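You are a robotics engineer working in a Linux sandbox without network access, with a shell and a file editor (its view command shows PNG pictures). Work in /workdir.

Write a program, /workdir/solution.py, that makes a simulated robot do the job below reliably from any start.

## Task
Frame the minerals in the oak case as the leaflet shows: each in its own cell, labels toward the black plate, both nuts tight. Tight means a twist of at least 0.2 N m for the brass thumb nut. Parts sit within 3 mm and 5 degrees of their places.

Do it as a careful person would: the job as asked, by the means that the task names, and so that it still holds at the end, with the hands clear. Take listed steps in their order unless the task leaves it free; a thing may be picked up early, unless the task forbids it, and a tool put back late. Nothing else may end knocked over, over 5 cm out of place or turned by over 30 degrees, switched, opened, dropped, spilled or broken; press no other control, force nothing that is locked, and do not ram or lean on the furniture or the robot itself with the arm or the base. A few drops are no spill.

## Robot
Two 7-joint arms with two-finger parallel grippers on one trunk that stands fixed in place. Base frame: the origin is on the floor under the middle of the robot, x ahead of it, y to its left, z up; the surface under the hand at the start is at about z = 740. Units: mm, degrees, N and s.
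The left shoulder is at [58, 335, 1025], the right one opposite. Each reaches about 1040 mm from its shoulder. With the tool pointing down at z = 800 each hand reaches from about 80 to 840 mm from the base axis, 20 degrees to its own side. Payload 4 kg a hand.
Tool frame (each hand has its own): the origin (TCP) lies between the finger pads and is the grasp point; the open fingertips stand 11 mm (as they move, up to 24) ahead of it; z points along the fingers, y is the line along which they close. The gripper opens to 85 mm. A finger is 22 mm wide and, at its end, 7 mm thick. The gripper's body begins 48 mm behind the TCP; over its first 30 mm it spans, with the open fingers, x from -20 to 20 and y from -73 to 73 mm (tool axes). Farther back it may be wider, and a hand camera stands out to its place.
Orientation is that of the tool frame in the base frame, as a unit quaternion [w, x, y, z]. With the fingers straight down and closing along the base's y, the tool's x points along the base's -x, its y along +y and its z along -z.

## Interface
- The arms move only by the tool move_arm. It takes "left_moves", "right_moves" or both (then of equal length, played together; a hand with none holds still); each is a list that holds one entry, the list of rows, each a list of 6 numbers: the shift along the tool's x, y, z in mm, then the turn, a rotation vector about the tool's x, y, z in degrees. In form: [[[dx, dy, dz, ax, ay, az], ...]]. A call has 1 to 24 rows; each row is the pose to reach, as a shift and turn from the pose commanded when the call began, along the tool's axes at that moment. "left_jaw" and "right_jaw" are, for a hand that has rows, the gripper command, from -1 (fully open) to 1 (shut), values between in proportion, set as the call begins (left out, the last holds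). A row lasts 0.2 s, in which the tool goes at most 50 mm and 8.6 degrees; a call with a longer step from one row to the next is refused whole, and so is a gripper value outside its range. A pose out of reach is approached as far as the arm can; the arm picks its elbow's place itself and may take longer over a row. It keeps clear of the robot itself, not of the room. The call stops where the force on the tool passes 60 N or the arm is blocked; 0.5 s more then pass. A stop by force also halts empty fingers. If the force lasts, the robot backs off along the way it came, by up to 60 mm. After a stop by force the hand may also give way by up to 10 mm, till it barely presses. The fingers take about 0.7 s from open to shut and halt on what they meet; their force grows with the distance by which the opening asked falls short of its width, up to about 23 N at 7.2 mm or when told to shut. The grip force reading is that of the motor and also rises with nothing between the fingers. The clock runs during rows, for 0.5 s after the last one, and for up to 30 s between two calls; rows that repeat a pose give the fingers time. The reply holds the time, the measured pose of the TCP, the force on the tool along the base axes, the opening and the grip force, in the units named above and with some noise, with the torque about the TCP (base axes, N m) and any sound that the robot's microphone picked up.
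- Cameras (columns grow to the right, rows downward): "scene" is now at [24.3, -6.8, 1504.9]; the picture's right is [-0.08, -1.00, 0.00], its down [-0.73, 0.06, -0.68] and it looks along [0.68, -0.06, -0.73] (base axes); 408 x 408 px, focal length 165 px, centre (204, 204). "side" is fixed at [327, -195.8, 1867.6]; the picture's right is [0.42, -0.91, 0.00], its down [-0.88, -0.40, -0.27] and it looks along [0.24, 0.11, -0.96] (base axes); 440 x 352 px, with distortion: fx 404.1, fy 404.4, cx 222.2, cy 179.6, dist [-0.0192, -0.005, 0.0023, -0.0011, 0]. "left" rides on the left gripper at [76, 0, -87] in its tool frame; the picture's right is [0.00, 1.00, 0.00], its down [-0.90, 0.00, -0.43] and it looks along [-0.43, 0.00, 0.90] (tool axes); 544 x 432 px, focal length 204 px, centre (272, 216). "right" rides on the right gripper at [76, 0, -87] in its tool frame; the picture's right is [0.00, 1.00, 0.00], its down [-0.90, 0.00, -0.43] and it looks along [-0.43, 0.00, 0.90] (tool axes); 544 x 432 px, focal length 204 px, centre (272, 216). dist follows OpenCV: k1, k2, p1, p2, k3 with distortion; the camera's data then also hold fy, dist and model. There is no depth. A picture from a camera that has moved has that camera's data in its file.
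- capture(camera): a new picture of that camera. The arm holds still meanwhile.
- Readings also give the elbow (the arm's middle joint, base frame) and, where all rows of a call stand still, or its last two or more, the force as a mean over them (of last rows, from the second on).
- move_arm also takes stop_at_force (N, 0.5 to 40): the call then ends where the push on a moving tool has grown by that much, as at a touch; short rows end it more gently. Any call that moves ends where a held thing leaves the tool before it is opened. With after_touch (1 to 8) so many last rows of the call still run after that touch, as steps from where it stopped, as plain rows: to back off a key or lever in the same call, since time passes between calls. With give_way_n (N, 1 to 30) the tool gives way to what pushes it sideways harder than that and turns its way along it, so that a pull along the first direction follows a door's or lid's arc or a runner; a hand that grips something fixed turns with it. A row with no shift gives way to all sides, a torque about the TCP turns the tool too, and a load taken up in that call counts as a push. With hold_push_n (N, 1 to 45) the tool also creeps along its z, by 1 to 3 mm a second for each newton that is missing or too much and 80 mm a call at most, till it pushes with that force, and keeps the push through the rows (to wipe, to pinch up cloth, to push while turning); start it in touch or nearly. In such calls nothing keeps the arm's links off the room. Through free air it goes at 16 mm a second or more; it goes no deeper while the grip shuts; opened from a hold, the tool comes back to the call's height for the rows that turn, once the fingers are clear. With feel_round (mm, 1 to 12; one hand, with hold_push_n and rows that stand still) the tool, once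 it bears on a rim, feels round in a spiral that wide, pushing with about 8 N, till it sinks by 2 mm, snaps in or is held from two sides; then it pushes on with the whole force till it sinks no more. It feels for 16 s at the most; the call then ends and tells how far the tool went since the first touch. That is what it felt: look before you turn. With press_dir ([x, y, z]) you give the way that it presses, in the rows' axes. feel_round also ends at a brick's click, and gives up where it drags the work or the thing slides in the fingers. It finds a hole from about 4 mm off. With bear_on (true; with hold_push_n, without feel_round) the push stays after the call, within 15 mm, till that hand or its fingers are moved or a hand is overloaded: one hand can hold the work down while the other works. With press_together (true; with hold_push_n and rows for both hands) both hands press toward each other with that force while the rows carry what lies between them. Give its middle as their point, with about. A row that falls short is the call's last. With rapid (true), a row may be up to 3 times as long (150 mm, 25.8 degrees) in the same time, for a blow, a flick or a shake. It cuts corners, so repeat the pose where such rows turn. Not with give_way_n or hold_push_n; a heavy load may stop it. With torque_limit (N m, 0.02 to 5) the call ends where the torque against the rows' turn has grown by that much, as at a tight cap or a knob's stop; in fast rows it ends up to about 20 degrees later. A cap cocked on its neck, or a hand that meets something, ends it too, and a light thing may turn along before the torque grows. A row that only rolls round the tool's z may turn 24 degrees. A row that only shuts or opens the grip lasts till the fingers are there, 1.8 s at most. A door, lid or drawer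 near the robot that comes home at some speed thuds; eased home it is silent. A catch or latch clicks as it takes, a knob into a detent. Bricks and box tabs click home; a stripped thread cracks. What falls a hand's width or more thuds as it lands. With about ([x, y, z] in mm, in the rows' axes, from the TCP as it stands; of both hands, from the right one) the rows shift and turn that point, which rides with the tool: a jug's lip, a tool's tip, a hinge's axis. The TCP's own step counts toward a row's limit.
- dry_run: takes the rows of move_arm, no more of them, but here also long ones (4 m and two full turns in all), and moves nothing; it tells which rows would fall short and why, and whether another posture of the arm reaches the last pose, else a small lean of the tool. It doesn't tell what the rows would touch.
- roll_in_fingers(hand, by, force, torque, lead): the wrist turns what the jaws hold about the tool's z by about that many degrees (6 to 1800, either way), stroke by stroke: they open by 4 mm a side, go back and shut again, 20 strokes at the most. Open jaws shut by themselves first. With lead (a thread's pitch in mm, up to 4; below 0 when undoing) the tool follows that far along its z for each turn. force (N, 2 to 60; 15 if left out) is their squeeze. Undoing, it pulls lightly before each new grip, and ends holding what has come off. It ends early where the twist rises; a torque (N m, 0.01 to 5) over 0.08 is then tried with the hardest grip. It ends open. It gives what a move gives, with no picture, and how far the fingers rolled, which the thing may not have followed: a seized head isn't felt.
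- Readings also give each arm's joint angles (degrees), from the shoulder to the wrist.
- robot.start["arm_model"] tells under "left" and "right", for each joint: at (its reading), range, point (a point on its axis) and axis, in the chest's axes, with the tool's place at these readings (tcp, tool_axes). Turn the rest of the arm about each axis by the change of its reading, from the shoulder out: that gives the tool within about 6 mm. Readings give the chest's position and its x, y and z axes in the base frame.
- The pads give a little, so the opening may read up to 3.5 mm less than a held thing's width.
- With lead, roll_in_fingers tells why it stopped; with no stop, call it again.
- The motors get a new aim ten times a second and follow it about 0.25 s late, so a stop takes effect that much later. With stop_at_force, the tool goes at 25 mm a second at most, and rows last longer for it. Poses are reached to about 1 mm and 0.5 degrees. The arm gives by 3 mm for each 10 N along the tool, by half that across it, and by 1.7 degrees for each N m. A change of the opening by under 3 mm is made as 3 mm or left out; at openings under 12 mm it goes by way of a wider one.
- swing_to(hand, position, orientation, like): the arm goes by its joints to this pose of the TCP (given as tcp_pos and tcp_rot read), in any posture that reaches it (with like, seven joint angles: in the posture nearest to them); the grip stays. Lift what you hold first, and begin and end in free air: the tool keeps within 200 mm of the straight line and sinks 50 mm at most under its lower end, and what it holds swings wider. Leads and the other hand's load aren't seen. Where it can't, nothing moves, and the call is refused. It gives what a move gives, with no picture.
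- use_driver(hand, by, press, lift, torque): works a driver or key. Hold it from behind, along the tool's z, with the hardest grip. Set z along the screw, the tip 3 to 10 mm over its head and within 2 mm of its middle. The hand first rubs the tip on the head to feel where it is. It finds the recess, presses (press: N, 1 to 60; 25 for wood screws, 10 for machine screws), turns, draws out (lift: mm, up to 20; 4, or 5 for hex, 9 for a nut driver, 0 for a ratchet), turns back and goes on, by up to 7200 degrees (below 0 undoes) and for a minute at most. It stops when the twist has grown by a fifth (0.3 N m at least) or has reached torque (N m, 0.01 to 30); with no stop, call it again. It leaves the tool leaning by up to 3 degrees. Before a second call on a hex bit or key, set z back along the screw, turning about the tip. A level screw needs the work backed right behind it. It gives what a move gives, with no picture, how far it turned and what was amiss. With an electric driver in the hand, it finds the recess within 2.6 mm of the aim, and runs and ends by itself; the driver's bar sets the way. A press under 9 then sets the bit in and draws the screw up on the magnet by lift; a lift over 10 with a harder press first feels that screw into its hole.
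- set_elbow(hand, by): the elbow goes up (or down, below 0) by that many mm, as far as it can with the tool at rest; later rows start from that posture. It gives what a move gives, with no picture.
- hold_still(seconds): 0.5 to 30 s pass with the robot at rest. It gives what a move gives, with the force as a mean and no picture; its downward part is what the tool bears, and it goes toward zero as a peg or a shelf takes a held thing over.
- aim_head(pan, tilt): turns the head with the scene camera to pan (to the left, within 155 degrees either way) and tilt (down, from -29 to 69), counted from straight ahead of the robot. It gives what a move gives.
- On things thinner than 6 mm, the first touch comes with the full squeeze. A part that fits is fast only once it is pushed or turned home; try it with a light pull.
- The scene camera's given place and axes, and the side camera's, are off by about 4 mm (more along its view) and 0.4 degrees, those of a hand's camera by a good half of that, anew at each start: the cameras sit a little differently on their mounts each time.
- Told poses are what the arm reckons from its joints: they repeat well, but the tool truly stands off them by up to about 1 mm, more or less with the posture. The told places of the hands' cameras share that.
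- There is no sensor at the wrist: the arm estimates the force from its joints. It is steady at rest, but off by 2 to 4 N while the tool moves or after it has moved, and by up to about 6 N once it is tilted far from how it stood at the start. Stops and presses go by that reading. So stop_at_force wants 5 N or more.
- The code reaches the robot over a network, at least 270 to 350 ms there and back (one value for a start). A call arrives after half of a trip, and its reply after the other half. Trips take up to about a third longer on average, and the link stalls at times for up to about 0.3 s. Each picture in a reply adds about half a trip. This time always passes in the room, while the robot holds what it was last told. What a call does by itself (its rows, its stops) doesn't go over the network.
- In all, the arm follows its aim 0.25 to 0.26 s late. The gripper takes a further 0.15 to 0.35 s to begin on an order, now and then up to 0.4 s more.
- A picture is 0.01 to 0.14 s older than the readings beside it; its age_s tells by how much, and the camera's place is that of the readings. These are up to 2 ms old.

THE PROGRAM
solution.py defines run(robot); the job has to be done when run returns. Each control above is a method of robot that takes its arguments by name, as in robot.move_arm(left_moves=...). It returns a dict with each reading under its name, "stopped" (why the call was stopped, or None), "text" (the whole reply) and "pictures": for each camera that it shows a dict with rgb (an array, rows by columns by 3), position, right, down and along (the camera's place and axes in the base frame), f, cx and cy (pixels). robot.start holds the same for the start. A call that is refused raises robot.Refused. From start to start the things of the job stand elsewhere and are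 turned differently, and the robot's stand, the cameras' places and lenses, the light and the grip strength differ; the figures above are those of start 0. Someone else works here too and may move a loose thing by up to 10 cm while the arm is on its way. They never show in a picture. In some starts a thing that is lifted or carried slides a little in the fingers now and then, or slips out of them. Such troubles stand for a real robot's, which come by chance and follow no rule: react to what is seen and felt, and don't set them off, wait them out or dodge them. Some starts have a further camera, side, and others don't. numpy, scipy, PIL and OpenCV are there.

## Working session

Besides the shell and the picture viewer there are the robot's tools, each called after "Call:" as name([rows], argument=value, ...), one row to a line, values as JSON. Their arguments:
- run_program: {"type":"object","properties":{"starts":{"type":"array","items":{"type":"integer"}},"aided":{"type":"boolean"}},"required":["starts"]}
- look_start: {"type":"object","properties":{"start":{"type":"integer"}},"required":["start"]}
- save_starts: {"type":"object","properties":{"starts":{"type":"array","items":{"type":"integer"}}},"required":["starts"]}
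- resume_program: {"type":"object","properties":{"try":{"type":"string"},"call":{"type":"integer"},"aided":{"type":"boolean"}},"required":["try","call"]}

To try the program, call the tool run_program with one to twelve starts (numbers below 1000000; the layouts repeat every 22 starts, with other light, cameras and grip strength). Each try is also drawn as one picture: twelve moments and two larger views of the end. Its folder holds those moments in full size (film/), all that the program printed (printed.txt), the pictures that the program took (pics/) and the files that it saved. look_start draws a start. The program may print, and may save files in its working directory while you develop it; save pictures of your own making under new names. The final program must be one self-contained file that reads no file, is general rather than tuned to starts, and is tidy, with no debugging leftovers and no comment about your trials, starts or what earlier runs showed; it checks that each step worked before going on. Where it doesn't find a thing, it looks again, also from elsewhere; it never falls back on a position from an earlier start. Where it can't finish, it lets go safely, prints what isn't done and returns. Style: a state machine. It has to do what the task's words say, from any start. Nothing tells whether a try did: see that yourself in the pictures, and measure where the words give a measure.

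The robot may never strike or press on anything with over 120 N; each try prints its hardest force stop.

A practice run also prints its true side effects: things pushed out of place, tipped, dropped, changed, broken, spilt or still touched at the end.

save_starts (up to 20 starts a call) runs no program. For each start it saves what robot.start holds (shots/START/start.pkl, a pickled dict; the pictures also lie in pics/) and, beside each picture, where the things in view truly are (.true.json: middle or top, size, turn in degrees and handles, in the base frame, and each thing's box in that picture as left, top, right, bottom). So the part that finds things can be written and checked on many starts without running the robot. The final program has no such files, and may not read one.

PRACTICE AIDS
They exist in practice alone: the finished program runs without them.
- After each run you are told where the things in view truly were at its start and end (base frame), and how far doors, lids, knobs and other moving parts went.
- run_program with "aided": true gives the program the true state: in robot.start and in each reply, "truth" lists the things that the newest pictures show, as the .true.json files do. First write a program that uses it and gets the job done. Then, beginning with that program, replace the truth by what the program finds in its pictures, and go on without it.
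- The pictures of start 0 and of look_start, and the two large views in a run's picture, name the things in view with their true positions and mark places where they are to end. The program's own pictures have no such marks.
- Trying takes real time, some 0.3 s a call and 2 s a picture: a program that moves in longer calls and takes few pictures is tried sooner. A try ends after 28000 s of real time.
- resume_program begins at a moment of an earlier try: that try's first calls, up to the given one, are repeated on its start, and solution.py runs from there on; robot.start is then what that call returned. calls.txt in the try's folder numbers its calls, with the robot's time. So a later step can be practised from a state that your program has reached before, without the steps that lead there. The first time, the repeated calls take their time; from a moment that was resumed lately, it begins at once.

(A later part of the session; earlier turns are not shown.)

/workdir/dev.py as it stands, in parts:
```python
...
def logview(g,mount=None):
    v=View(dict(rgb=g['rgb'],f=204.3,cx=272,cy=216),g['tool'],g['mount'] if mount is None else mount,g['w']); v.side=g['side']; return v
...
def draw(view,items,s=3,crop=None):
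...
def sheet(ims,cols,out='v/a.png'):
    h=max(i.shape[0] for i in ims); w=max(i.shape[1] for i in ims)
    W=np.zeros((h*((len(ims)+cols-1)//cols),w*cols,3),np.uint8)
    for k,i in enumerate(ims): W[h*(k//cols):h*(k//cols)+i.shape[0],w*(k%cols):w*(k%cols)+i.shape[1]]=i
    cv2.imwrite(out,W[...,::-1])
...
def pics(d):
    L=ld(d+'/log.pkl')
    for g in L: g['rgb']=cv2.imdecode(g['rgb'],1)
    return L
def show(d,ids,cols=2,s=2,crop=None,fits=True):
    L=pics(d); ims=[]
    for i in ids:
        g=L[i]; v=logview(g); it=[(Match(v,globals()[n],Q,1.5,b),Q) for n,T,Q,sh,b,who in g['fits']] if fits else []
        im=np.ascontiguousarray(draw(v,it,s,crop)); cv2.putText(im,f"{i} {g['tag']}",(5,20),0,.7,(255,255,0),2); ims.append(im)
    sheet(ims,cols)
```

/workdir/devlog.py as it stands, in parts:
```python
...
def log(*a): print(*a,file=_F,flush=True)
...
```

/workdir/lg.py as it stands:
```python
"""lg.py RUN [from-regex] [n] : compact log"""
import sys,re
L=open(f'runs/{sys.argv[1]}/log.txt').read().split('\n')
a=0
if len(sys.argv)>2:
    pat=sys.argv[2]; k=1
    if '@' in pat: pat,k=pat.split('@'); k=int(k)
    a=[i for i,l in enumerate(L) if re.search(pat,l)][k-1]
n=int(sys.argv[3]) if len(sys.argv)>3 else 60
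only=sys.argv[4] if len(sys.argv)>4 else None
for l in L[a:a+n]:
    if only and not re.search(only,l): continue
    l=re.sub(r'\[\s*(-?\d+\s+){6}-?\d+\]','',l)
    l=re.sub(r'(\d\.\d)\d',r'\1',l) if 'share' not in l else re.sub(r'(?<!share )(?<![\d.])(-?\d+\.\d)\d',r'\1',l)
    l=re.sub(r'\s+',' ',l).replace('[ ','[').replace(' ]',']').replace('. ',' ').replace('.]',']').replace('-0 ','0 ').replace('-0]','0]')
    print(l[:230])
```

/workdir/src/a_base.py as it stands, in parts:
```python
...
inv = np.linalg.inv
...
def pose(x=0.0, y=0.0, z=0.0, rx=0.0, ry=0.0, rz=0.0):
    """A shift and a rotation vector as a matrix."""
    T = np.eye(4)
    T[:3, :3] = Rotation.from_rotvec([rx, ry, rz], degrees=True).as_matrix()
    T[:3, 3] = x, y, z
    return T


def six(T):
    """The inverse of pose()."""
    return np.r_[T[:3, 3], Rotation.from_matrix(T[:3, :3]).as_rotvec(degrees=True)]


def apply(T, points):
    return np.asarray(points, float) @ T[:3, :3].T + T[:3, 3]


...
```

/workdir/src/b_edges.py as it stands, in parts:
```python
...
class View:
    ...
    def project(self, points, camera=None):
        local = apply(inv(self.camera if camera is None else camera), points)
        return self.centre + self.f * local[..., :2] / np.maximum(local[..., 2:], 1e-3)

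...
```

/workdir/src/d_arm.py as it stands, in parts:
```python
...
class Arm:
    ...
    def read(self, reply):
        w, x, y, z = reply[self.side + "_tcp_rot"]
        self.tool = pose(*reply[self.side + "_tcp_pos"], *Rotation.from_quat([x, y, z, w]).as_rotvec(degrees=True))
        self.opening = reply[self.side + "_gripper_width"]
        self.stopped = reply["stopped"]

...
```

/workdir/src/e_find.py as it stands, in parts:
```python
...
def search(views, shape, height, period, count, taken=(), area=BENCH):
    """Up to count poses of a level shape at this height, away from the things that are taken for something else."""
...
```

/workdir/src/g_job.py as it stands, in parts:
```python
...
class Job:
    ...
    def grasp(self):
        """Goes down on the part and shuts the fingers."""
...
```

```bash
cd /workdir; for r in 032_start1 032_start2; do for n in $(grep -n "^recover" runs/$r/log.txt | cut -d: -f1); do echo "== $r"; head -$n runs/$r/log.txt | tac | sed '/PLAN/q' | tac | grep -v "^approach\|<approach\| approach " | cut -c1-260; done; done
```

```text
== 032_start1
  PLAN short divider left aside False cost 3.6 tip [  0.   -18.    12.65] pitch 25 tilt 0 yaw pick -92 put -2 slack 55 286
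    pic41 best SHORT_DIVIDER share 1.00 n 108 d [ 0.26 -0.05  0.    0.    0.   -0.08] at [730.88 120.9  748.36 178.13]
grasp short divider [447s]
  #128 grasp l 324.4 [732.2 149.2 783.1] [-20.2 -19.4 -90.1] F [-0.5  1.4  2.4] w 17.6 0.0 [  3  68  -3  45 -24  68  97]  
  #129 jaws<grasp l 326.8 [732.1 149.2 783.1] [-20.2 -19.4 -90.1] F [-0.5  1.4  2.1] w 3.9 39.4 [  3  68  -3  45 -24  68  97]  
lift short divider [451s]
  #130 lift l 328.8 [731.7 149.2 808.7] [-20.1 -19.4 -90.1] F [-2.1  1.7 -1.4] w 3.9 40.0 [  3  66  -3  45 -24  70  96]  
carry short divider [453s]
  #131 carry l 330.5 [731.7 149.1 865.9] [-20.1 -19.3 -90.1] F [ 0.1  0.2 -1. ] w 0.0 5.4 [  4  62   0  42 -25  76  94]  
recover short divider [456s]
== 032_start2
  PLAN short divider left aside False cost 11.3 tip [  0.   -18.    15.07] pitch 40 tilt 7 yaw pick -87 put 9 slack 9 252
    pic27 best SHORT_DIVIDER share 1.00 n 108 d [-0.03  0.53  0.    0.    0.   -0.07] at [843.18 -18.28 748.59   8.98]
grasp short divider [291s]
  #79 grasp l 223.2 [834.6  14.1 781.9] [-23.  -38.1 -79.7] F [ 1.3  1.  -0.5] w 17.9 0.1 [  9  83  -2  18 -38  64  87]  
  #80 jaws<grasp l 225.4 [834.4  13.9 782.2] [-23.  -38.1 -79.7] F [ 0.6  0.7 -0.2] w 3.9 18.5 [  9  83  -2  18 -38  64  87]  
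lift short divider [299s]
  #81 lift l 227.6 [834.9  13.4 807.1] [-23.  -37.9 -79.8] F [-0.4  0.5  0.4] w 0.0 17.8 [  9  81  -2  18 -37  66  85] stopped in row 6 (left hand): the held thing left the tool 
recover short divider [303s]
== 032_start2
  PLAN short divider left aside False cost 7.3 tip [  0.   -18.    14.31] pitch 35 tilt 0 yaw pick -81 put 9 slack 10 283
    pic46 best SHORT_DIVIDER share 1.00 n 52 d [-0.4   0.43  0.    0.    0.    0.44] at [817.66 139.51 748.59   9.38]
grasp short divider [543s]
  #138 grasp l 396.4 [813.  170.5 782.5] [-24.6 -29.2 -77.9] F [ 1.6 -0.4  0.1] w 17.9 0.2 [ -1  81   0  20 -36  77  90]  
  #139 jaws<grasp l 398.6 [813.  170.6 782.7] [-24.6 -29.2 -78. ] F [ 1.5 -0.5  0.1] w 3.9 18.6 [ -1  81   0  20 -36  77  90]  
lift short divider [550s]
  #140 lift l 400.9 [813.1 170.8 808. ] [-24.6 -29.2 -77.9] F [ 0.1 -0.5 -0.8] w 3.9 17.6 [ -2  79   0  19 -35  79  88]  
carry short divider [555s]
  #141 carry l 402.6 [812.8 170.9 865.9] [-24.6 -29.1 -78.1] F [1.7 1.8 0.7] w 0.0 17.6 [ -1  77   0  14 -35  85  84] stopped in row 4 (left hand): the held thing left the tool 
recover short divider [558s]
```

```bash
cd /workdir && for r in 3 4 5 6; do echo "== $r"; grep -E "^[a-z]" runs/032_start$r/log.txt | awk '{printf "%s", ($1=="choose"? "\n" $NF " ": ""); if($1=="approach") printf "%s ", $2; else if($1!="choose") printf "%s ", substr($1,1,7)}' | grep -v "grasp lift carry align \(insert\|set_in\) release verify $"; echo; done; grep -E "^(choose|tighten|survey|calibrate|find_parts|verify thumb)" runs/032_start5/log.txt | tr '\n' ';'
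```

```text
== 3
survey calibra find_pa 
[502s] amethyst survey find_pa 
[1262s] thumb grasp lift carry align start_n tighten verify 
[1887s] thumb grasp lift carry align start_n tighten verify 
[2607s] withdra 

== 4
survey calibra find_pa 
[668s] malachite grasp lift carry align set_in draw_ou carry set_asi release 
[820s] malachite survey find_pa 
[1229s] calcite grasp lift carry align set_in draw_ou carry set_asi release 
[1366s] calcite grasp lift carry align set_in draw_ou carry set_asi release 
[1492s] calcite grasp lift carry align set_in draw_ou carry set_asi release 
[1827s] thumb grasp lift carry align start_n tighten verify 
[2509s] thumb grasp lift carry align start_n tighten verify 
[3152s] withdra 

== 5
survey calibra find_pa 
[450s] short grasp lift carry align insert draw_ou carry align insert release verify 
[1275s] thumb grasp lift carry align start_n tighten verify 
[1929s] thumb grasp lift carry align start_n tighten verify 
[2656s] withdra 

== 6
survey calibra find_pa 
[802s] rose grasp lift carry set_asi release 
[1313s] thumb grasp lift carry align start_n tighten verify 
[1914s] thumb grasp lift carry align start_n tighten verify 
[2518s] withdra 

survey  [0s];calibrate  [74s];find_parts  [155s];choose  [183s];choose long divider [271s];choose short divider [377s];choose short divider [450s];choose short divider [601s];choose amethyst [677s];choose pyrite [749s];choose malachite [817s];choose rose quartz [896s];choose jasper [984s];choose lapis [1056s];choose calcite [1138s];choose obsidian [1204s];choose glazed front [1275s];tighten thumb nut [1379s];verify thumb nut [1923s];choose thumb nut [1929s];tighten thumb nut [2079s];verify thumb nut [2649s];choose thumb nut [2656s];
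```

```bash
cd /workdir && python -c "
from dev import *
ims=[]
for r,p in (('032_start1',(746,120,756)),('032_start2',(795,136,751))):
    L=pics('runs/'+r)
    print([t for t in L[-2]['truth'] if 'short' in t['name']])
    for i in (-10,-2,-4):
        v=logview(L[i]); c=v.project(np.array(p,float)).round().astype(int); c=np.clip(c,[80,50],[464,382])
        ims.append(draw(v,[],4,(c[0]-80,c[1]-50,c[0]+80,c[1]+50)))
sheet(ims,3)"
```

```text
[{'name': 'short divider', 'centre': [746.0, 120.0, 756.0], 'size': [127.0, 4.0, 22.0], 'yaw': -92.0, 'tilt': 117, 'foot_top_z': [749.0, 763.0]}, {'name': 'short divider', 'centre': [545.0, -33.0, 766.0], 'size': [127.0, 4.0, 22.0], 'yaw': 178.0, 'tilt': 0, 'foot_top_z': [755.0, 777.0]}, {'name': 'short divider', 'centre': [544.0, -95.0, 766.0], 'size': [127.0, 4.0, 22.0], 'yaw': 178.0, 'tilt': 0, 'foot_top_z': [755.0, 777.0]}]
[{'name': 'short divider', 'centre': [640.0, 111.0, 766.0], 'size': [127.0, 4.0, 22.0], 'yaw': 9.0, 'tilt': 0, 'foot_top_z': [755.0, 777.0]}, {'name': 'short divider', 'centre': [795.0, 136.0, 751.0], 'size': [127.0, 4.0, 22.0], 'yaw': -83.0, 'tilt': 90, 'foot_top_z': [749.0, 753.0]}, {'name': 'short divider', 'centre': [650.0, 50.0, 766.0], 'size': [127.0, 4.0, 22.0], 'yaw': 9.0, 'tilt': 1, 'foot_top_z': [755.0, 777.0]}]
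```

View /workdir/v/a.png

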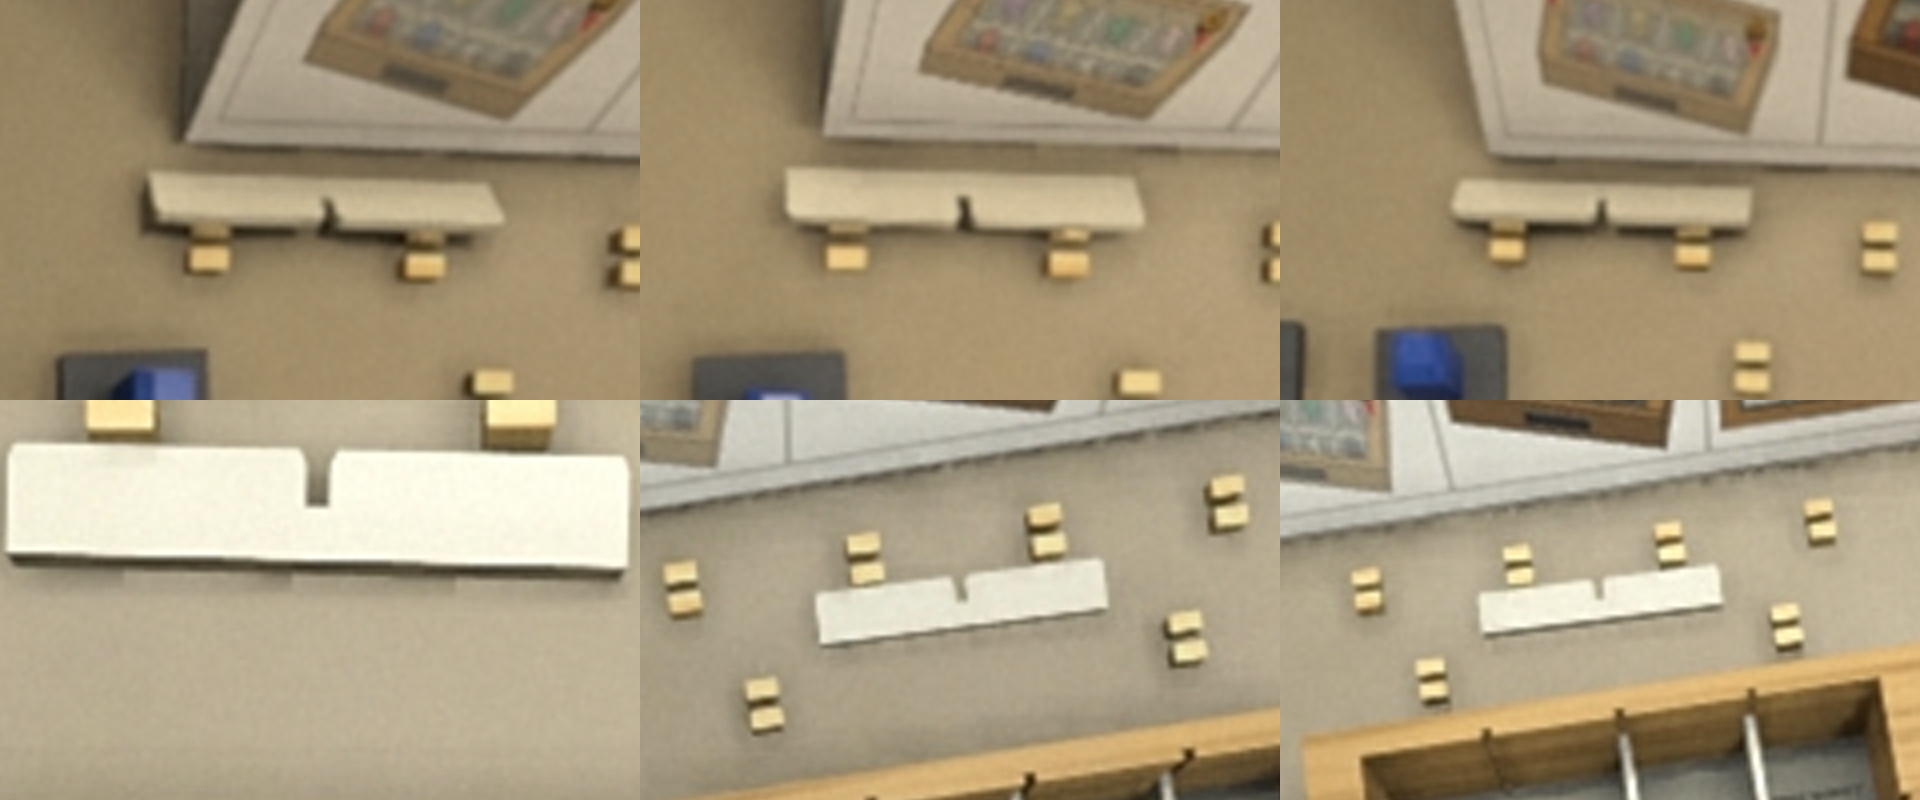

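```bash
cd /workdir && python -c "
from dev import *
L=pics('runs/032_start1')
sheet([draw(logview(L[i]),[],2) for i in (1,5)],2)
for i in (1,5): print(six(L[i]['tool']))"; grep -m1 -A3 "  case" runs/032_start1/log.txt
```

```text
[ 469.98 -400.03 1020.32  173.86    0.31   46.48]
[ 470.26  399.83 1020.52  173.67    0.39   46.59]
  case [546.19 -33.34 748.88  -1.73] 
    long divider [671.16 -37.41 178.21] 
    short divider [ 721.27 -199.22  178.25] 
    short divider [726.13 -39.15 178.2 ] 
```

View /workdir/v/a.png

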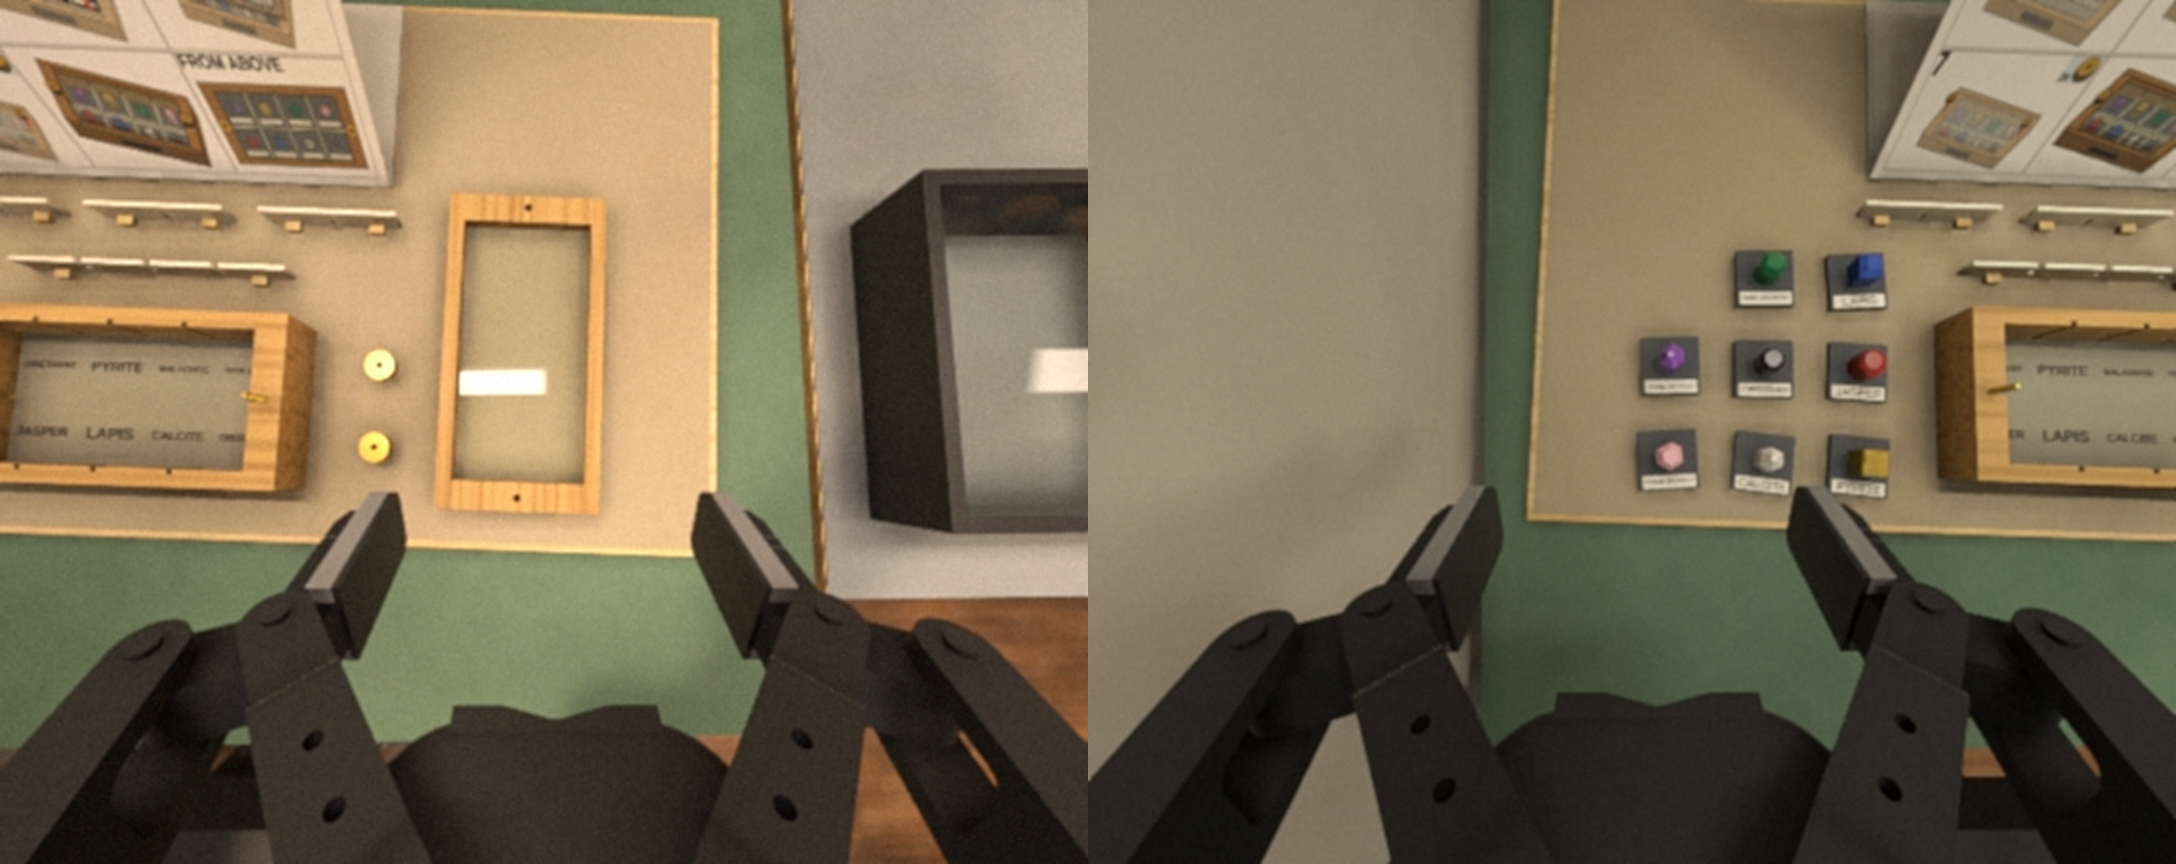

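```bash
cd /workdir && python -c "
from dev import *
L=pics('runs/032_start1')
mount={g['side']:g['mount'] for g in L}
case=pose(546.19,-33.34,748.88,rz=-1.73)
def hit(v,px,axis,val,case=case):
    C=inv(case)@v.camera; d=C[:3,:3]@np.r_[(np.array(px)-.5-v.centre)/v.f,1]; return C[:3,3]+d*(val-C[axis,3])/d[axis]
v=logview(L[1],mount['right'])
a=hit(v,(392/2,186/2),2,0); print(a,hit(v,(402/2,8/2),2,0),hit(v,(342/2,0),1,a[1]), 'board',hit(v,(716/2,554/2),2,0),hit(v,(716/2,18/2),2,0))
v=logview(L[5],mount['left'])
a=hit(v,((1871-1088)/2,179/2),2,0); print(a,hit(v,((1951-1088)/2,0),1,a[1]),'board',hit(v,((1530-1088)/2,520/2),2,0))
L=pics('runs/032_start2'); mount={g['side']:g['mount'] for g in L}
case=pose(640.5,111,748.6,rz=9.1)
ims=[]
for i in (-10,-2,-4):
    v=logview(L[i],mount[L[i]['side']])
    g=np.stack(np.meshgrid(np.arange(100,-140,-1/6),np.arange(230,100,-1/6)),-1)[...,::-1]
    for z in ((4,) if i!=-10 else (4,8)):
        P=apply(case,np.dstack([g,np.full(g.shape[:2],z)])); im=cv2.remap(v.rgb,v.project(P).astype(np.float32),None,cv2.INTER_CUBIC).clip(0,255).astype(np.uint8)
        im[::60]=im[::60]//2; im[:,::60]=im[:,::60]//2; ims.append(im[120:])
sheet([ims[0],ims[2]],1)
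print(apply(inv(case),logview(L[-10]).camera[:3,3]),apply(inv(case),logview(L[-2]).camera[:3,3]))
"
```

```text
[ 221.74 -210.45    0.  ] [ 411.85 -208.87    0.  ] [ 284.91 -210.45  110.47] board [-122.61 -530.48    0.  ] [ 414.71 -529.06    0.  ]
[220.1  205.57   0.  ] [285.73 205.57 104.01] board [-123.86  526.63    0.  ]
[  5.94  -1.4  173.86] [-48.67 127.09 362.09]
```

View /workdir/v/a.png

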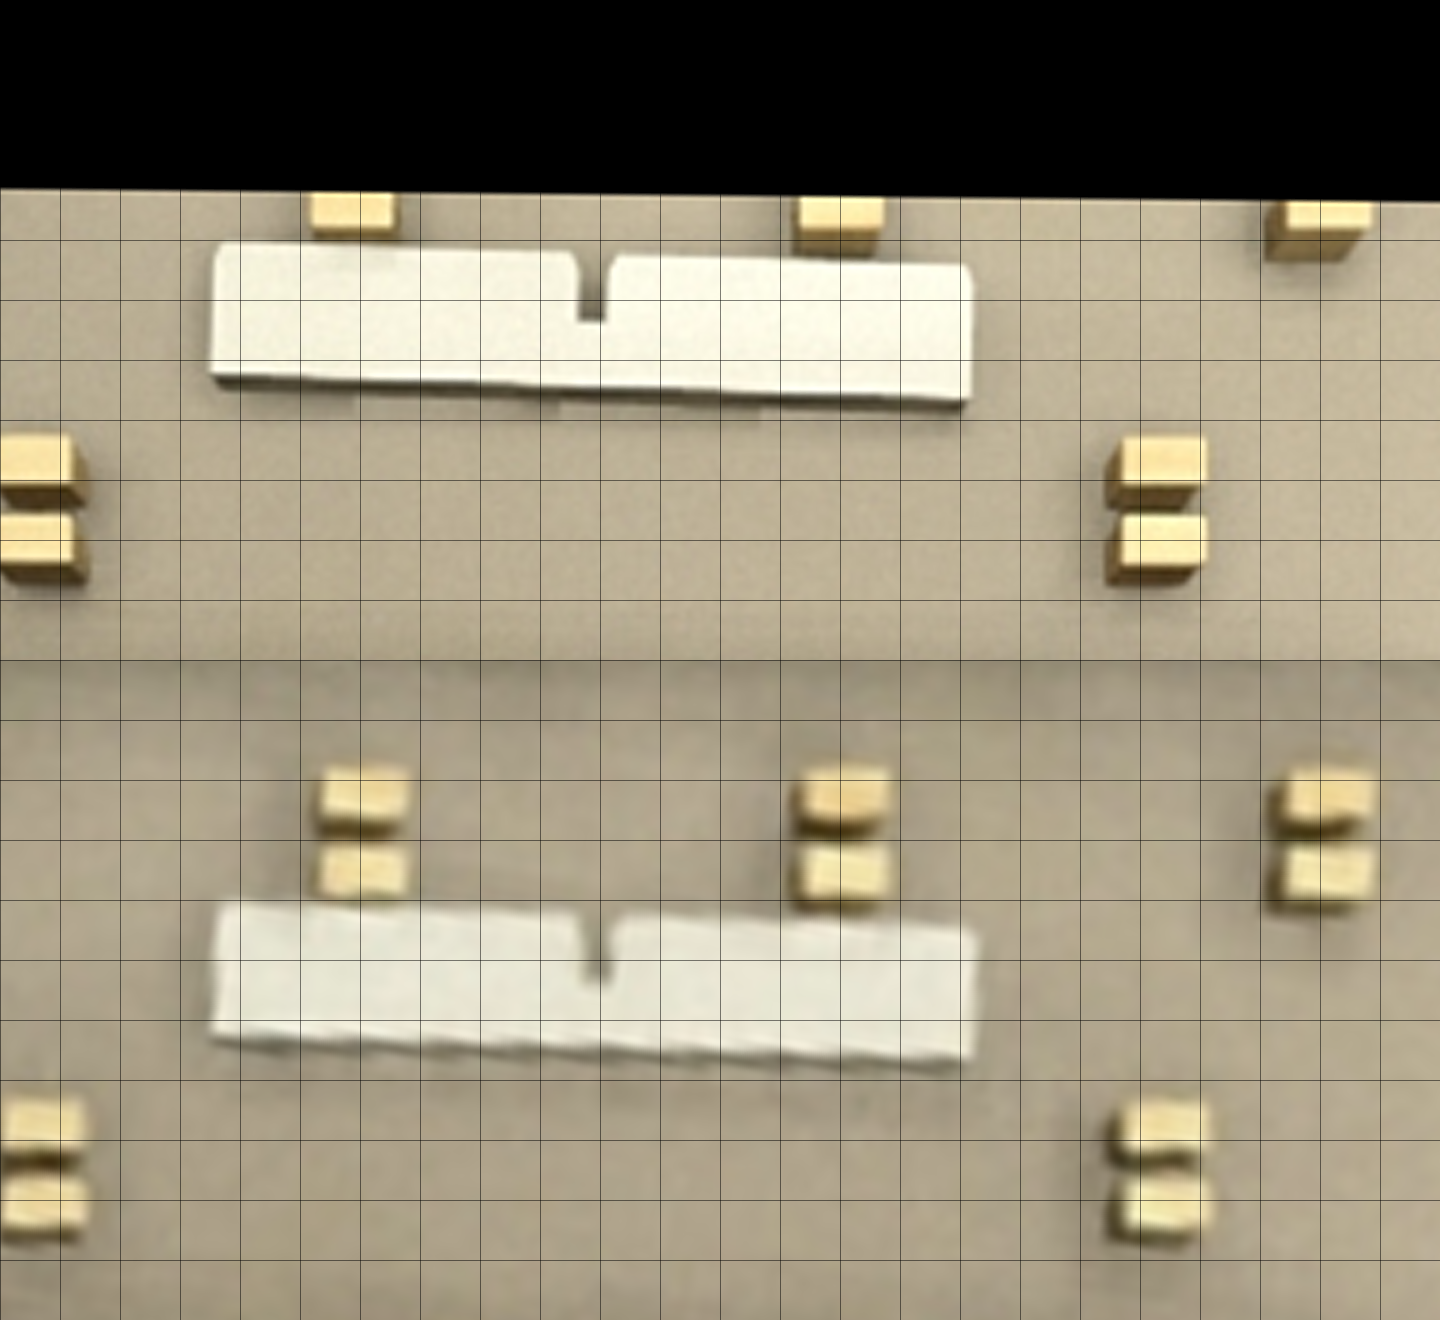

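```bash
cd /workdir && cat > st.py <<'EOF'
import re,sys,glob
for r in sys.argv[1:]:
  for f in sorted(glob.glob(f'runs/{r}*/log.txt')):
    print('==',f.split('/')[1]); 
    for blk in open(f).read().split('  PLAN ')[1:]:
        h=blk.split('\n')[0]; name=h.split(' aside')[0]; pitch=re.search(r'pitch (\S+)',h)[1]
        w=re.findall(r'jaws<grasp.* w (\S+) (\S+)',blk); ih=re.findall(r'inhand \[([^\]]*)\]',blk); rel=re.findall(r'sits_right.*share (\S+) n \d+ d \[([^\]]*)\]',blk)
        f1=lambda s:' '.join(f'{float(x):.1f}' for x in s.split())
        st=[l.split()[0] for l in blk.split('\n') if re.match('[a-z_]+ .*\[\d+s\]$',l)]
        odd=[s for s in st if s not in 'approach grasp lift carry align insert set_in release verify choose start_nut tighten withdraw'.split()]
        print(name[:5],name.split()[-1][0],'p'+pitch,'w',w and w[0][0],'ih',ih and f1(ih[0]),'|T',blk.count('TOUCH'),'S',blk.count('settle<'),'| v',rel and rel[-1][0],rel and f1(' '.join(rel[-1][1].split()[:3])),*odd)
EOF
python st.py 031_start0 032
```

```text
== 031_start0
long  r p15 w 4.0 ih -0.1 -0.3 0.6 -0.5 -0.0 0.1 |T 0 S 3 | v 1.00 0.3 -0.3 -0.1
short r p25 w 4.0 ih -0.2 0.4 -0.2 0.6 -0.0 0.1 |T 1 S 2 | v 1.00 -0.3 0.0 0.0
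short l p25 w 4.0 ih 0.2 -0.0 -0.7 -0.0 0.0 -0.1 |T 0 S 2 | v 1.00 -0.3 0.0 -0.2 survey find_parts
short r p25 w 4.0 ih -0.2 0.6 -0.4 -0.1 -0.0 0.1 |T 0 S 3 | v 1.00 0.5 -0.0 -0.1
ameth l p0 w 20.0 ih 0.1 -0.6 -0.6 0.0 0.1 1.6 |T 0 S 4 | v 1.00 0.8 0.3 0.0
pyrit r p0 w 22.4 ih 0.3 -0.1 -0.9 0.0 0.4 0.1 |T 0 S 2 | v 1.00 0.5 -0.1 -0.0
malac l p10 w 24.4 ih 1.3 0.9 -0.7 -0.0 -0.1 -4.1 |T 0 S 0 | v [] [] recover survey find_parts survey find_parts survey find_parts survey find_parts survey find_parts
== 032_start1
long  r p15 w 3.9 ih 0.2 -0.2 0.1 -0.8 0.0 0.1 |T 0 S 4 | v 1.00 0.5 0.1 0.2
short r p25 w 3.9 ih 0.2 0.3 0.2 -0.0 0.0 0.1 |T 0 S 1 | v 1.00 -0.1 -0.0 -0.1
short r p25 w 3.9 ih 0.2 0.8 0.3 -0.0 0.0 0.1 |T 0 S 4 | v 1.00 0.1 0.0 -0.1
short l p25 w 3.9 ih [] |T 0 S 0 | v [] [] recover survey find_parts survey find_parts
== 032_start2
long  l p20 w 3.9 ih -0.2 -0.5 0.6 0.1 -0.0 0.1 |T 0 S 6 | v 1.00 0.3 -0.0 0.3
short l p40 w 3.9 ih [] |T 0 S 0 | v [] [] recover survey find_parts
short l p40 w 3.9 ih -0.1 -0.7 0.4 0.4 -0.0 0.1 |T 1 S 2 | v 1.00 0.2 0.0 -0.1
short l p35 w 3.9 ih [] |T 0 S 0 | v [] [] recover survey find_parts
short l p25 w 3.9 ih -0.2 -0.5 0.6 0.5 -0.0 0.1 |T 0 S 3 | v 1.00 -0.3 -0.0 0.1 survey find_parts
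== 032_start3
long  r p15 w 3.8 ih -0.5 0.5 -0.7 -0.0 -0.0 -0.1 |T 0 S 5 | v 1.00 0.2 -0.3 -0.0
short r p25 w 3.8 ih -0.3 0.3 0.3 0.2 -0.0 -0.0 |T 0 S 2 | v 1.00 0.3 0.0 -0.0
short l p30 w 3.8 ih -0.4 -0.5 0.2 -0.6 -0.0 -0.2 |T 0 S 2 | v 1.00 -0.2 0.0 -0.1
short l p25 w 3.8 ih -0.3 -0.1 -0.1 0.1 -0.0 -0.0 |T 1 S 1 | v 1.00 0.1 0.0 0.1
ameth l p0 w [] ih [] |T 0 S 0 | v [] [] survey find_parts
ameth l p0 w 19.9 ih -0.8 0.2 -0.3 -0.1 0.4 0.3 |T 0 S 3 | v 1.00 0.9 -0.8 -0.4
pyrit l p0 w 22.4 ih 0.4 -0.0 -0.1 -0.1 0.5 0.5 |T 0 S 3 | v 1.00 0.6 -0.8 -0.3
malac l p0 w 24.5 ih -0.7 0.2 -0.6 -0.0 0.5 0.1 |T 0 S 6 | v 1.00 0.2 -0.8 0.1
rose  l p10 w 20.3 ih 0.1 0.5 -0.3 0.0 0.4 -3.3 |T 0 S 3 | v 1.00 -0.4 0.1 -0.0
jaspe l p0 w 23.4 ih -0.8 0.6 -0.6 -0.0 0.5 -0.1 |T 0 S 5 | v 1.00 -0.3 -0.2 0.2
lapis l p0 w 20.6 ih -0.0 0.5 -0.4 -0.1 0.4 0.1 |T 0 S 6 | v 1.00 -0.0 -1.1 0.2
calci l p0 w 19.9 ih -1.5 0.7 0.1 -0.1 0.5 -0.2 |T 0 S 3 | v 1.00 -0.3 -0.9 0.1
obsid l p0 w 22.0 ih 0.3 0.7 0.6 -0.1 0.5 -0.6 |T 0 S 4 | v 1.00 -0.0 -0.8 -0.0
glaze r p20 w 14.0 ih -0.3 0.8 -0.4 -0.1 0.2 -0.1 |T 0 S 2 | v 0.99 -0.1 0.9 -0.5
thumb r p0 w 25.2 ih -0.1 0.4 0.4 0.0 0.0 -0.0 |T 1 S 4 | v 0.96 0.1 0.1 0.2
thumb r p0 w 25.2 ih -1.4 0.5 -0.2 0.0 0.0 -0.0 |T 5 S 11 | v 0.93 -0.6 -0.3 0.3
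== 032_start4
long  r p15 w 3.9 ih 0.1 0.3 -0.3 -0.2 0.0 0.0 |T 0 S 6 | v 1.00 0.4 -0.2 0.1
short r p25 w 3.9 ih 0.1 0.7 0.3 -0.7 0.0 -0.1 |T 1 S 6 | v 1.00 -0.1 0.0 -0.2
short r p25 w 3.9 ih 0.1 -0.2 -0.4 -0.0 0.0 -0.0 |T 0 S 2 | v 1.00 0.1 0.0 -0.2
short l p25 w 3.9 ih -0.1 -0.1 -0.3 -0.2 -0.0 0.1 |T 0 S 2 | v 1.00 -0.3 -0.0 -0.1
ameth l p0 w 19.9 ih -0.2 -0.1 -0.3 0.0 0.2 0.6 |T 1 S 3 | v 1.00 0.9 -0.8 -0.0
pyrit r p0 w 22.4 ih 0.5 -0.3 -0.5 -0.1 0.3 -0.7 |T 0 S 3 | v 1.00 0.7 -0.1 -0.1
malac l p10 w 24.4 ih 2.9 1.5 0.2 0.0 -0.2 -5.5 |T 5 S 13 | v [] [] draw_out set_aside
malac l p10 w [] ih [] |T 0 S 0 | v [] [] survey find_parts
malac l p10 w 24.4 ih -0.8 -0.1 0.0 -0.1 0.3 -0.2 |T 0 S 6 | v 1.00 0.1 -0.9 -0.1
rose  r p10 w 20.4 ih 0.4 -0.1 -1.4 0.1 0.3 -2.4 |T 0 S 3 | v 1.00 -0.3 0.6 -0.1
jaspe l p0 w 23.5 ih -0.3 0.2 -0.5 0.0 0.2 0.6 |T 0 S 4 | v 1.00 0.7 0.2 0.0
lapis l p0 w 20.7 ih -0.2 0.1 -0.9 0.1 0.0 1.5 |T 0 S 3 | v 1.00 1.3 -0.4 -0.0
calci r p0 w 19.9 ih 1.5 1.6 -0.7 -0.1 0.1 -5.1 |T 6 S 12 | v [] [] draw_out set_aside
calci r p0 w 19.9 ih 4.4 0.3 -1.4 0.1 -0.1 0.1 |T 6 S 7 | v [] [] draw_out set_aside
calci r p0 w 19.9 ih 2.5 1.9 -0.2 0.0 -0.0 -5.9 |T 6 S 6 | v [] [] draw_out set_aside
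calci r p0 w 19.9 ih -0.5 0.4 -0.9 0.0 0.2 -0.4 |T 0 S 3 | v 1.00 0.6 0.1 -0.1
obsid r p15 w 22.1 ih -0.0 0.1 -0.6 0.1 -0.2 0.6 |T 0 S 6 | v 1.00 1.3 0.3 -0.1
glaze r p20 w 14.0 ih 0.1 0.2 -0.9 -0.1 0.3 -0.1 |T 0 S 3 | v 0.97 0.2 0.1 -0.2
thumb r p0 w 25.5 ih -0.6 -0.1 -1.1 -0.0 0.0 -0.0 |T 5 S 16 | v 0.94 -0.6 0.7 0.3
thumb r p0 w 25.5 ih -1.1 -0.1 -0.8 -0.0 0.0 0.0 |T 1 S 6 | v 0.96 0.0 0.4 0.2
== 032_start5
long  r p15 w 3.9 ih -0.2 -0.0 0.6 -0.0 -0.0 0.2 |T 1 S 2 | v 1.00 -0.0 -0.6 0.0
short r p25 w 3.9 ih -0.2 0.7 0.0 0.2 -0.0 0.1 |T 0 S 3 | v 1.00 0.3 0.0 -0.1
short r p25 w 3.9 ih -0.2 0.8 0.6 0.1 -0.0 0.1 |T 1 S 1 | v 1.00 0.0 0.0 -0.1
short l p25 w 3.9 ih 0.0 -0.4 -0.2 -0.9 0.0 -0.1 |T 1 S 3 | v 1.00 0.1 0.0 0.1 draw_out
ameth l p0 w 20.0 ih -0.1 -0.2 0.2 -0.0 0.4 1.4 |T 0 S 3 | v 1.00 0.6 0.1 -0.1
pyrit l p0 w 22.3 ih -0.9 -0.1 -0.7 0.0 0.4 -0.6 |T 0 S 3 | v 1.00 0.7 -0.2 -0.2
malac l p0 w 24.4 ih 0.1 -0.1 -0.7 0.0 0.4 -0.3 |T 0 S 3 | v 1.00 -0.0 -0.4 0.0
rose  l p10 w 20.5 ih -0.0 0.2 -0.3 0.0 0.3 -3.4 |T 0 S 2 | v 1.00 0.3 -0.1 0.1
jaspe l p0 w 23.7 ih -0.3 0.4 -0.2 0.0 0.4 -0.4 |T 0 S 4 | v 1.00 0.4 0.3 0.1
lapis l p0 w 20.7 ih -0.6 0.1 0.1 0.0 0.2 0.8 |T 0 S 2 | v 1.00 0.7 0.0 -0.1
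calci l p0 w 20.0 ih -0.6 0.5 -0.4 0.0 0.4 -0.6 |T 0 S 4 | v 1.00 0.0 -0.2 0.4
obsid l p0 w 22.1 ih 0.1 0.4 -0.2 0.1 0.4 0.0 |T 0 S 2 | v 1.00 0.6 -0.3 -0.0
glaze r p20 w 14.0 ih 0.0 0.5 -0.3 0.2 0.3 0.2 |T 0 S 1 | v 0.99 0.3 0.9 -0.1
thumb r p0 w 24.8 ih -0.6 0.2 -0.3 0.0 -0.0 0.0 |T 3 S 5 | v 0.97 -0.5 -0.1 -0.0
thumb r p0 w 24.8 ih -0.1 0.2 -0.2 -0.0 0.0 -0.0 |T 5 S 14 | v 0.94 -0.3 -0.6 0.4
== 032_start6
long  r p15 w 4.0 ih -0.2 0.4 0.3 -0.0 -0.0 0.1 |T 0 S 2 | v 1.00 0.1 0.5 -0.2
short r p25 w 4.0 ih -0.2 0.2 0.1 -0.1 -0.0 0.0 |T 1 S 2 | v 1.00 -0.4 -0.0 -0.2
short r p25 w 4.0 ih -0.2 0.2 0.4 -0.7 -0.0 -0.0 |T 0 S 3 | v 1.00 0.0 -0.0 -0.1
short l p25 w 4.0 ih -0.1 0.2 0.1 0.3 -0.0 0.1 |T 1 S 2 | v 1.00 -0.1 0.0 -0.0
ameth l p0 w 20.0 ih -0.3 -0.1 0.0 -0.0 0.4 1.0 |T 0 S 3 | v 1.00 0.6 0.1 0.1
pyrit r p0 w 22.4 ih -0.0 -0.1 -0.3 0.0 0.4 -0.4 |T 0 S 3 | v 1.00 0.3 -0.2 0.0
malac l p10 w 24.4 ih 3.3 -0.1 -0.6 0.0 -0.1 -0.2 |T 3 S 12 | v 1.00 -1.7 0.4 0.1
rose  l p0 w 20.4 ih [] |T 1 S 0 | v [] [] set_aside
rose  r p0 w 20.4 ih 0.0 0.0 -0.3 0.0 0.0 -2.1 |T 0 S 4 | v 1.00 0.5 -0.4 -0.2
jaspe l p0 w 23.6 ih -0.1 0.5 -0.2 0.1 0.2 -0.5 |T 0 S 3 | v 1.00 0.1 -0.0 0.1
lapis l p0 w 20.8 ih -0.6 0.2 -0.4 0.0 0.3 0.6 |T 0 S 6 | v 1.00 0.3 0.5 0.1
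calci l p0 w 20.0 ih 0.1 0.4 -0.1 -0.0 0.5 -0.3 |T 0 S 2 | v 1.00 0.5 0.2 0.1
obsid l p10 w 22.0 ih 2.0 0.3 -0.5 0.1 0.0 0.6 |T 1 S 5 | v 1.00 -1.6 1.5 0.5
glaze r p20 w 14.0 ih -0.0 1.2 -1.1 0.0 0.3 0.1 |T 0 S 3 | v 0.99 -0.3 1.1 -0.5
thumb r p0 w 25.6 ih 0.0 0.2 -0.3 -0.0 0.0 -0.0 |T 1 S 5 | v 0.89 0.5 -0.3 0.2
thumb r p0 w 25.6 ih 0.3 0.2 -0.1 -0.0 -0.0 0.0 |T 1 S 1 | v 0.93 0.2 -0.8 0.6/workdir/st.py:9: SyntaxWarning: invalid escape sequence '\['
  st=[l.split()[0] for l in blk.split('\n') if re.match('[a-z_]+ .*\[\d+s\]$',l)]
```

```bash
cd /workdir && sed -i "s/re.match('/re.match(r'/" st.py && python -c "
from dev import *
L=pics('runs/032_start4')
ids=[i for i,g in enumerate(L) if g['tag'].startswith('lift') and g['tag'][5:8] in('mal','cal')][:4]+[i for i,g in enumerate(L) if g['tag']=='align thumb nut']
print(ids)
show('runs/032_start4',ids,cols=4,s=4,crop=(212,185,332,295))"; python lg.py 032_start4 'align thumb' 32 | cut -c1-200
```

```text
[62, 77, 101, 106, 134, 135, 139, 140]
align thumb nut [1853s]
 pic134 see_part NUT share 0.96 n 50 d [-1.1 -0.0 0 0 0 0] inhand [-0.5 -0.0 -1.0 0 0 0] seat [0.0 -0.8 56.2 0.0 -0.4 0.0] TRUE tilt 1 foot 111 yaw 44
 pic134 refit_case FRONT share 0.91 n 277 d [0.1 -0.6 -0.7 0 0 -0.0] at [547.4 -133.7 793.9 -0.9]
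 #592 align r 1273.1 [549.6 2 854.1] [0.1 0 44] F [-1.1 -0.7 0.8] w 25.5 32.9 
 pic135 see_part NUT share 0.96 n 50 d [-0.0 0.0 0 0 0 0] inhand [-0.5 -0.0 -1.0 0 0 0] seat [-0.2 -0.0 16.0 0.0 -0.2 0.0] TRUE tilt 0 foot 70 yaw 44
 pic135 refit_case FRONT share 0.85 n 177 d [-0.2 0.0 -0.7 0 0 -0.0] at [547.1 -133.6 793.8 -0.9]
start_nut thumb nut [1858s]
 #594 settle<feel_past<start_nut r 1276.1 [550 2.8 852.9] [-0.2 0.2 43.9] F [-0.3 -0.5 1.5] w 25.5 32.7 
 #595 feel_past<start_nut r 1278.1 [549.9 2.9 848.9] [-0.2 0.2 43.9] F [-0.8 -0.7 2.7] w 25.5 33.0 stopped in row 6 (right hand): TOUCH 
 #596 feel_past<start_nut r 1279.3 [549.9 2.3 855.2] [-0.2 0.2 43.9] F [-0.6 -0.3 -0.7] w 25.5 32.9 
 #597 settle<feel_past<start_nut r 1281.7 [549 4.6 851.6] [0.2 -0.1 44] F [-1.9 1 0.5] w 25.5 32.8 
 #598 settle<feel_past<start_nut r 1284.2 [550.3 4 852.4] [0.2 -0.1 44] F [-0.7 -0.3 -0.1] w 25.5 32.5 
 #599 settle<feel_past<start_nut r 1286.6 [549.7 4.4 852.7] [-0.1 0.1 44] F [0.2 1 1] w 25.5 32.7 
 #600 feel_past<start_nut r 1288.7 [549.8 4.1 849] [-0.2 0.2 44] F [-0.2 0.4 1.8] w 25.5 33.1 stopped in row 6 (right hand): TOUCH 
 #601 feel_past<start_nut r 1289.9 [549.7 4.7 855.2] [0.2 -0.1 44] F [-0.8 -0.3 -2.8] w 25.5 32.5 
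 #602 settle<feel_past<start_nut r 1292.3 [549.8 0.9 852.1] [0.2 0 44] F [-0.7 0.9 0.2] w 25.5 33.1 
 #603 settle<feel_past<start_nut r 1294.8 [550 1.2 852.4] [-0.4 0.1 44] F [-1 0.5 1.3] w 25.5 32.7 
 #604 settle<feel_past<start_nut r 1297.2 [549.9 1.1 852.4] [0.1 -0.2 44] F [-0.7 -0.1 1.6] w 25.5 32.6 
 #605 settle<feel_past<start_nut r 1299.7 [549.2 1.7 852] [0.1 -0.2 44] F [-0.2 0.5 1.6] w 25.5 32.3 
 #606 settle<feel_past<start_nut r 1302.3 [549.9 2 852.5] [-0.4 0.1 44] F [-0.5 -1.1 0.7] w 25.5 32.7 
 #607 settle<feel_past<start_nut r 1304.8 [549.9 2 852.8] [0.1 -0.2 44] F [1.1 -1.3 1.2] w 25.5 32.4 
 #608 feel_past<start_nut r 1306.8 [549.5 0.9 849] [0.1 -0.2 44] F [1 -0.8 3.6] w 25.5 32.5 stopped in row 6 (right hand): TOUCH 
 #609 feel_past<start_nut r 1308.0 [550.2 2.3 854] [-0.1 0.6 44] F [0.8 -0.6 -0.4] w 25.5 32.8 
 #610 settle<feel_past<start_nut r 1310.4 [551.1 2.5 853.2] [0.1 -0.2 43.9] F [-1.4 -0.3 -0.2] w 25.5 32.5 
 #611 feel_past<start_nut r 1312.6 [551.1 2.4 849] [0.1 -0.2 43.9] F [-0.9 -0.1 1] w 25.5 32.9 stopped in row 6 (right hand): TOUCH 
 #612 feel_past<start_nut r 1313.8 [551.4 3.3 854.2] [0.1 -0.2 43.9] F [-0.8 -1.2 -2.3] w 25.5 33.1 
 #613 settle<feel_past<start_nut r 1316.3 [548.1 2.6 852.5] [-0.4 0.1 44.3] F [-0.9 -0.2 -0.4] w 25.5 32.7 
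 #614 settle<feel_past<start_nut r 1318.7 [547.8 2.3 852.8] [0.1 0 43.8] F [-1 -0.3 -0.5] w 25.5 32.9 
 #615 settle<feel_past<start_nut r 1321.1 [548.8 3.6 853] [0.1 0 44.2] F [-1.3 0.1 -0.6] w 25.5 32.9 
 #616 settle<feel_past<start_nut r 1323.5 [548.6 2.7 852.4] [-0.2 0.2 44.2] F [-1.7 -0.3 0] w 25.5 33.0 
 #617 settle<feel_past<start_nut r 1326.0 [548.6 2.7 852.5] [0.1 0 44.2] F [0.4 -1.1 -0.2] w 25.5 32.6 
 #618 feel_past<start_nut r 1328.8 [548.8 2.7 844] [0.2 -0.1 44.2] F [0.4 -1.1 1.4] w 25.5 32.6 stopped in row 9 (right hand): TOUCH 
```

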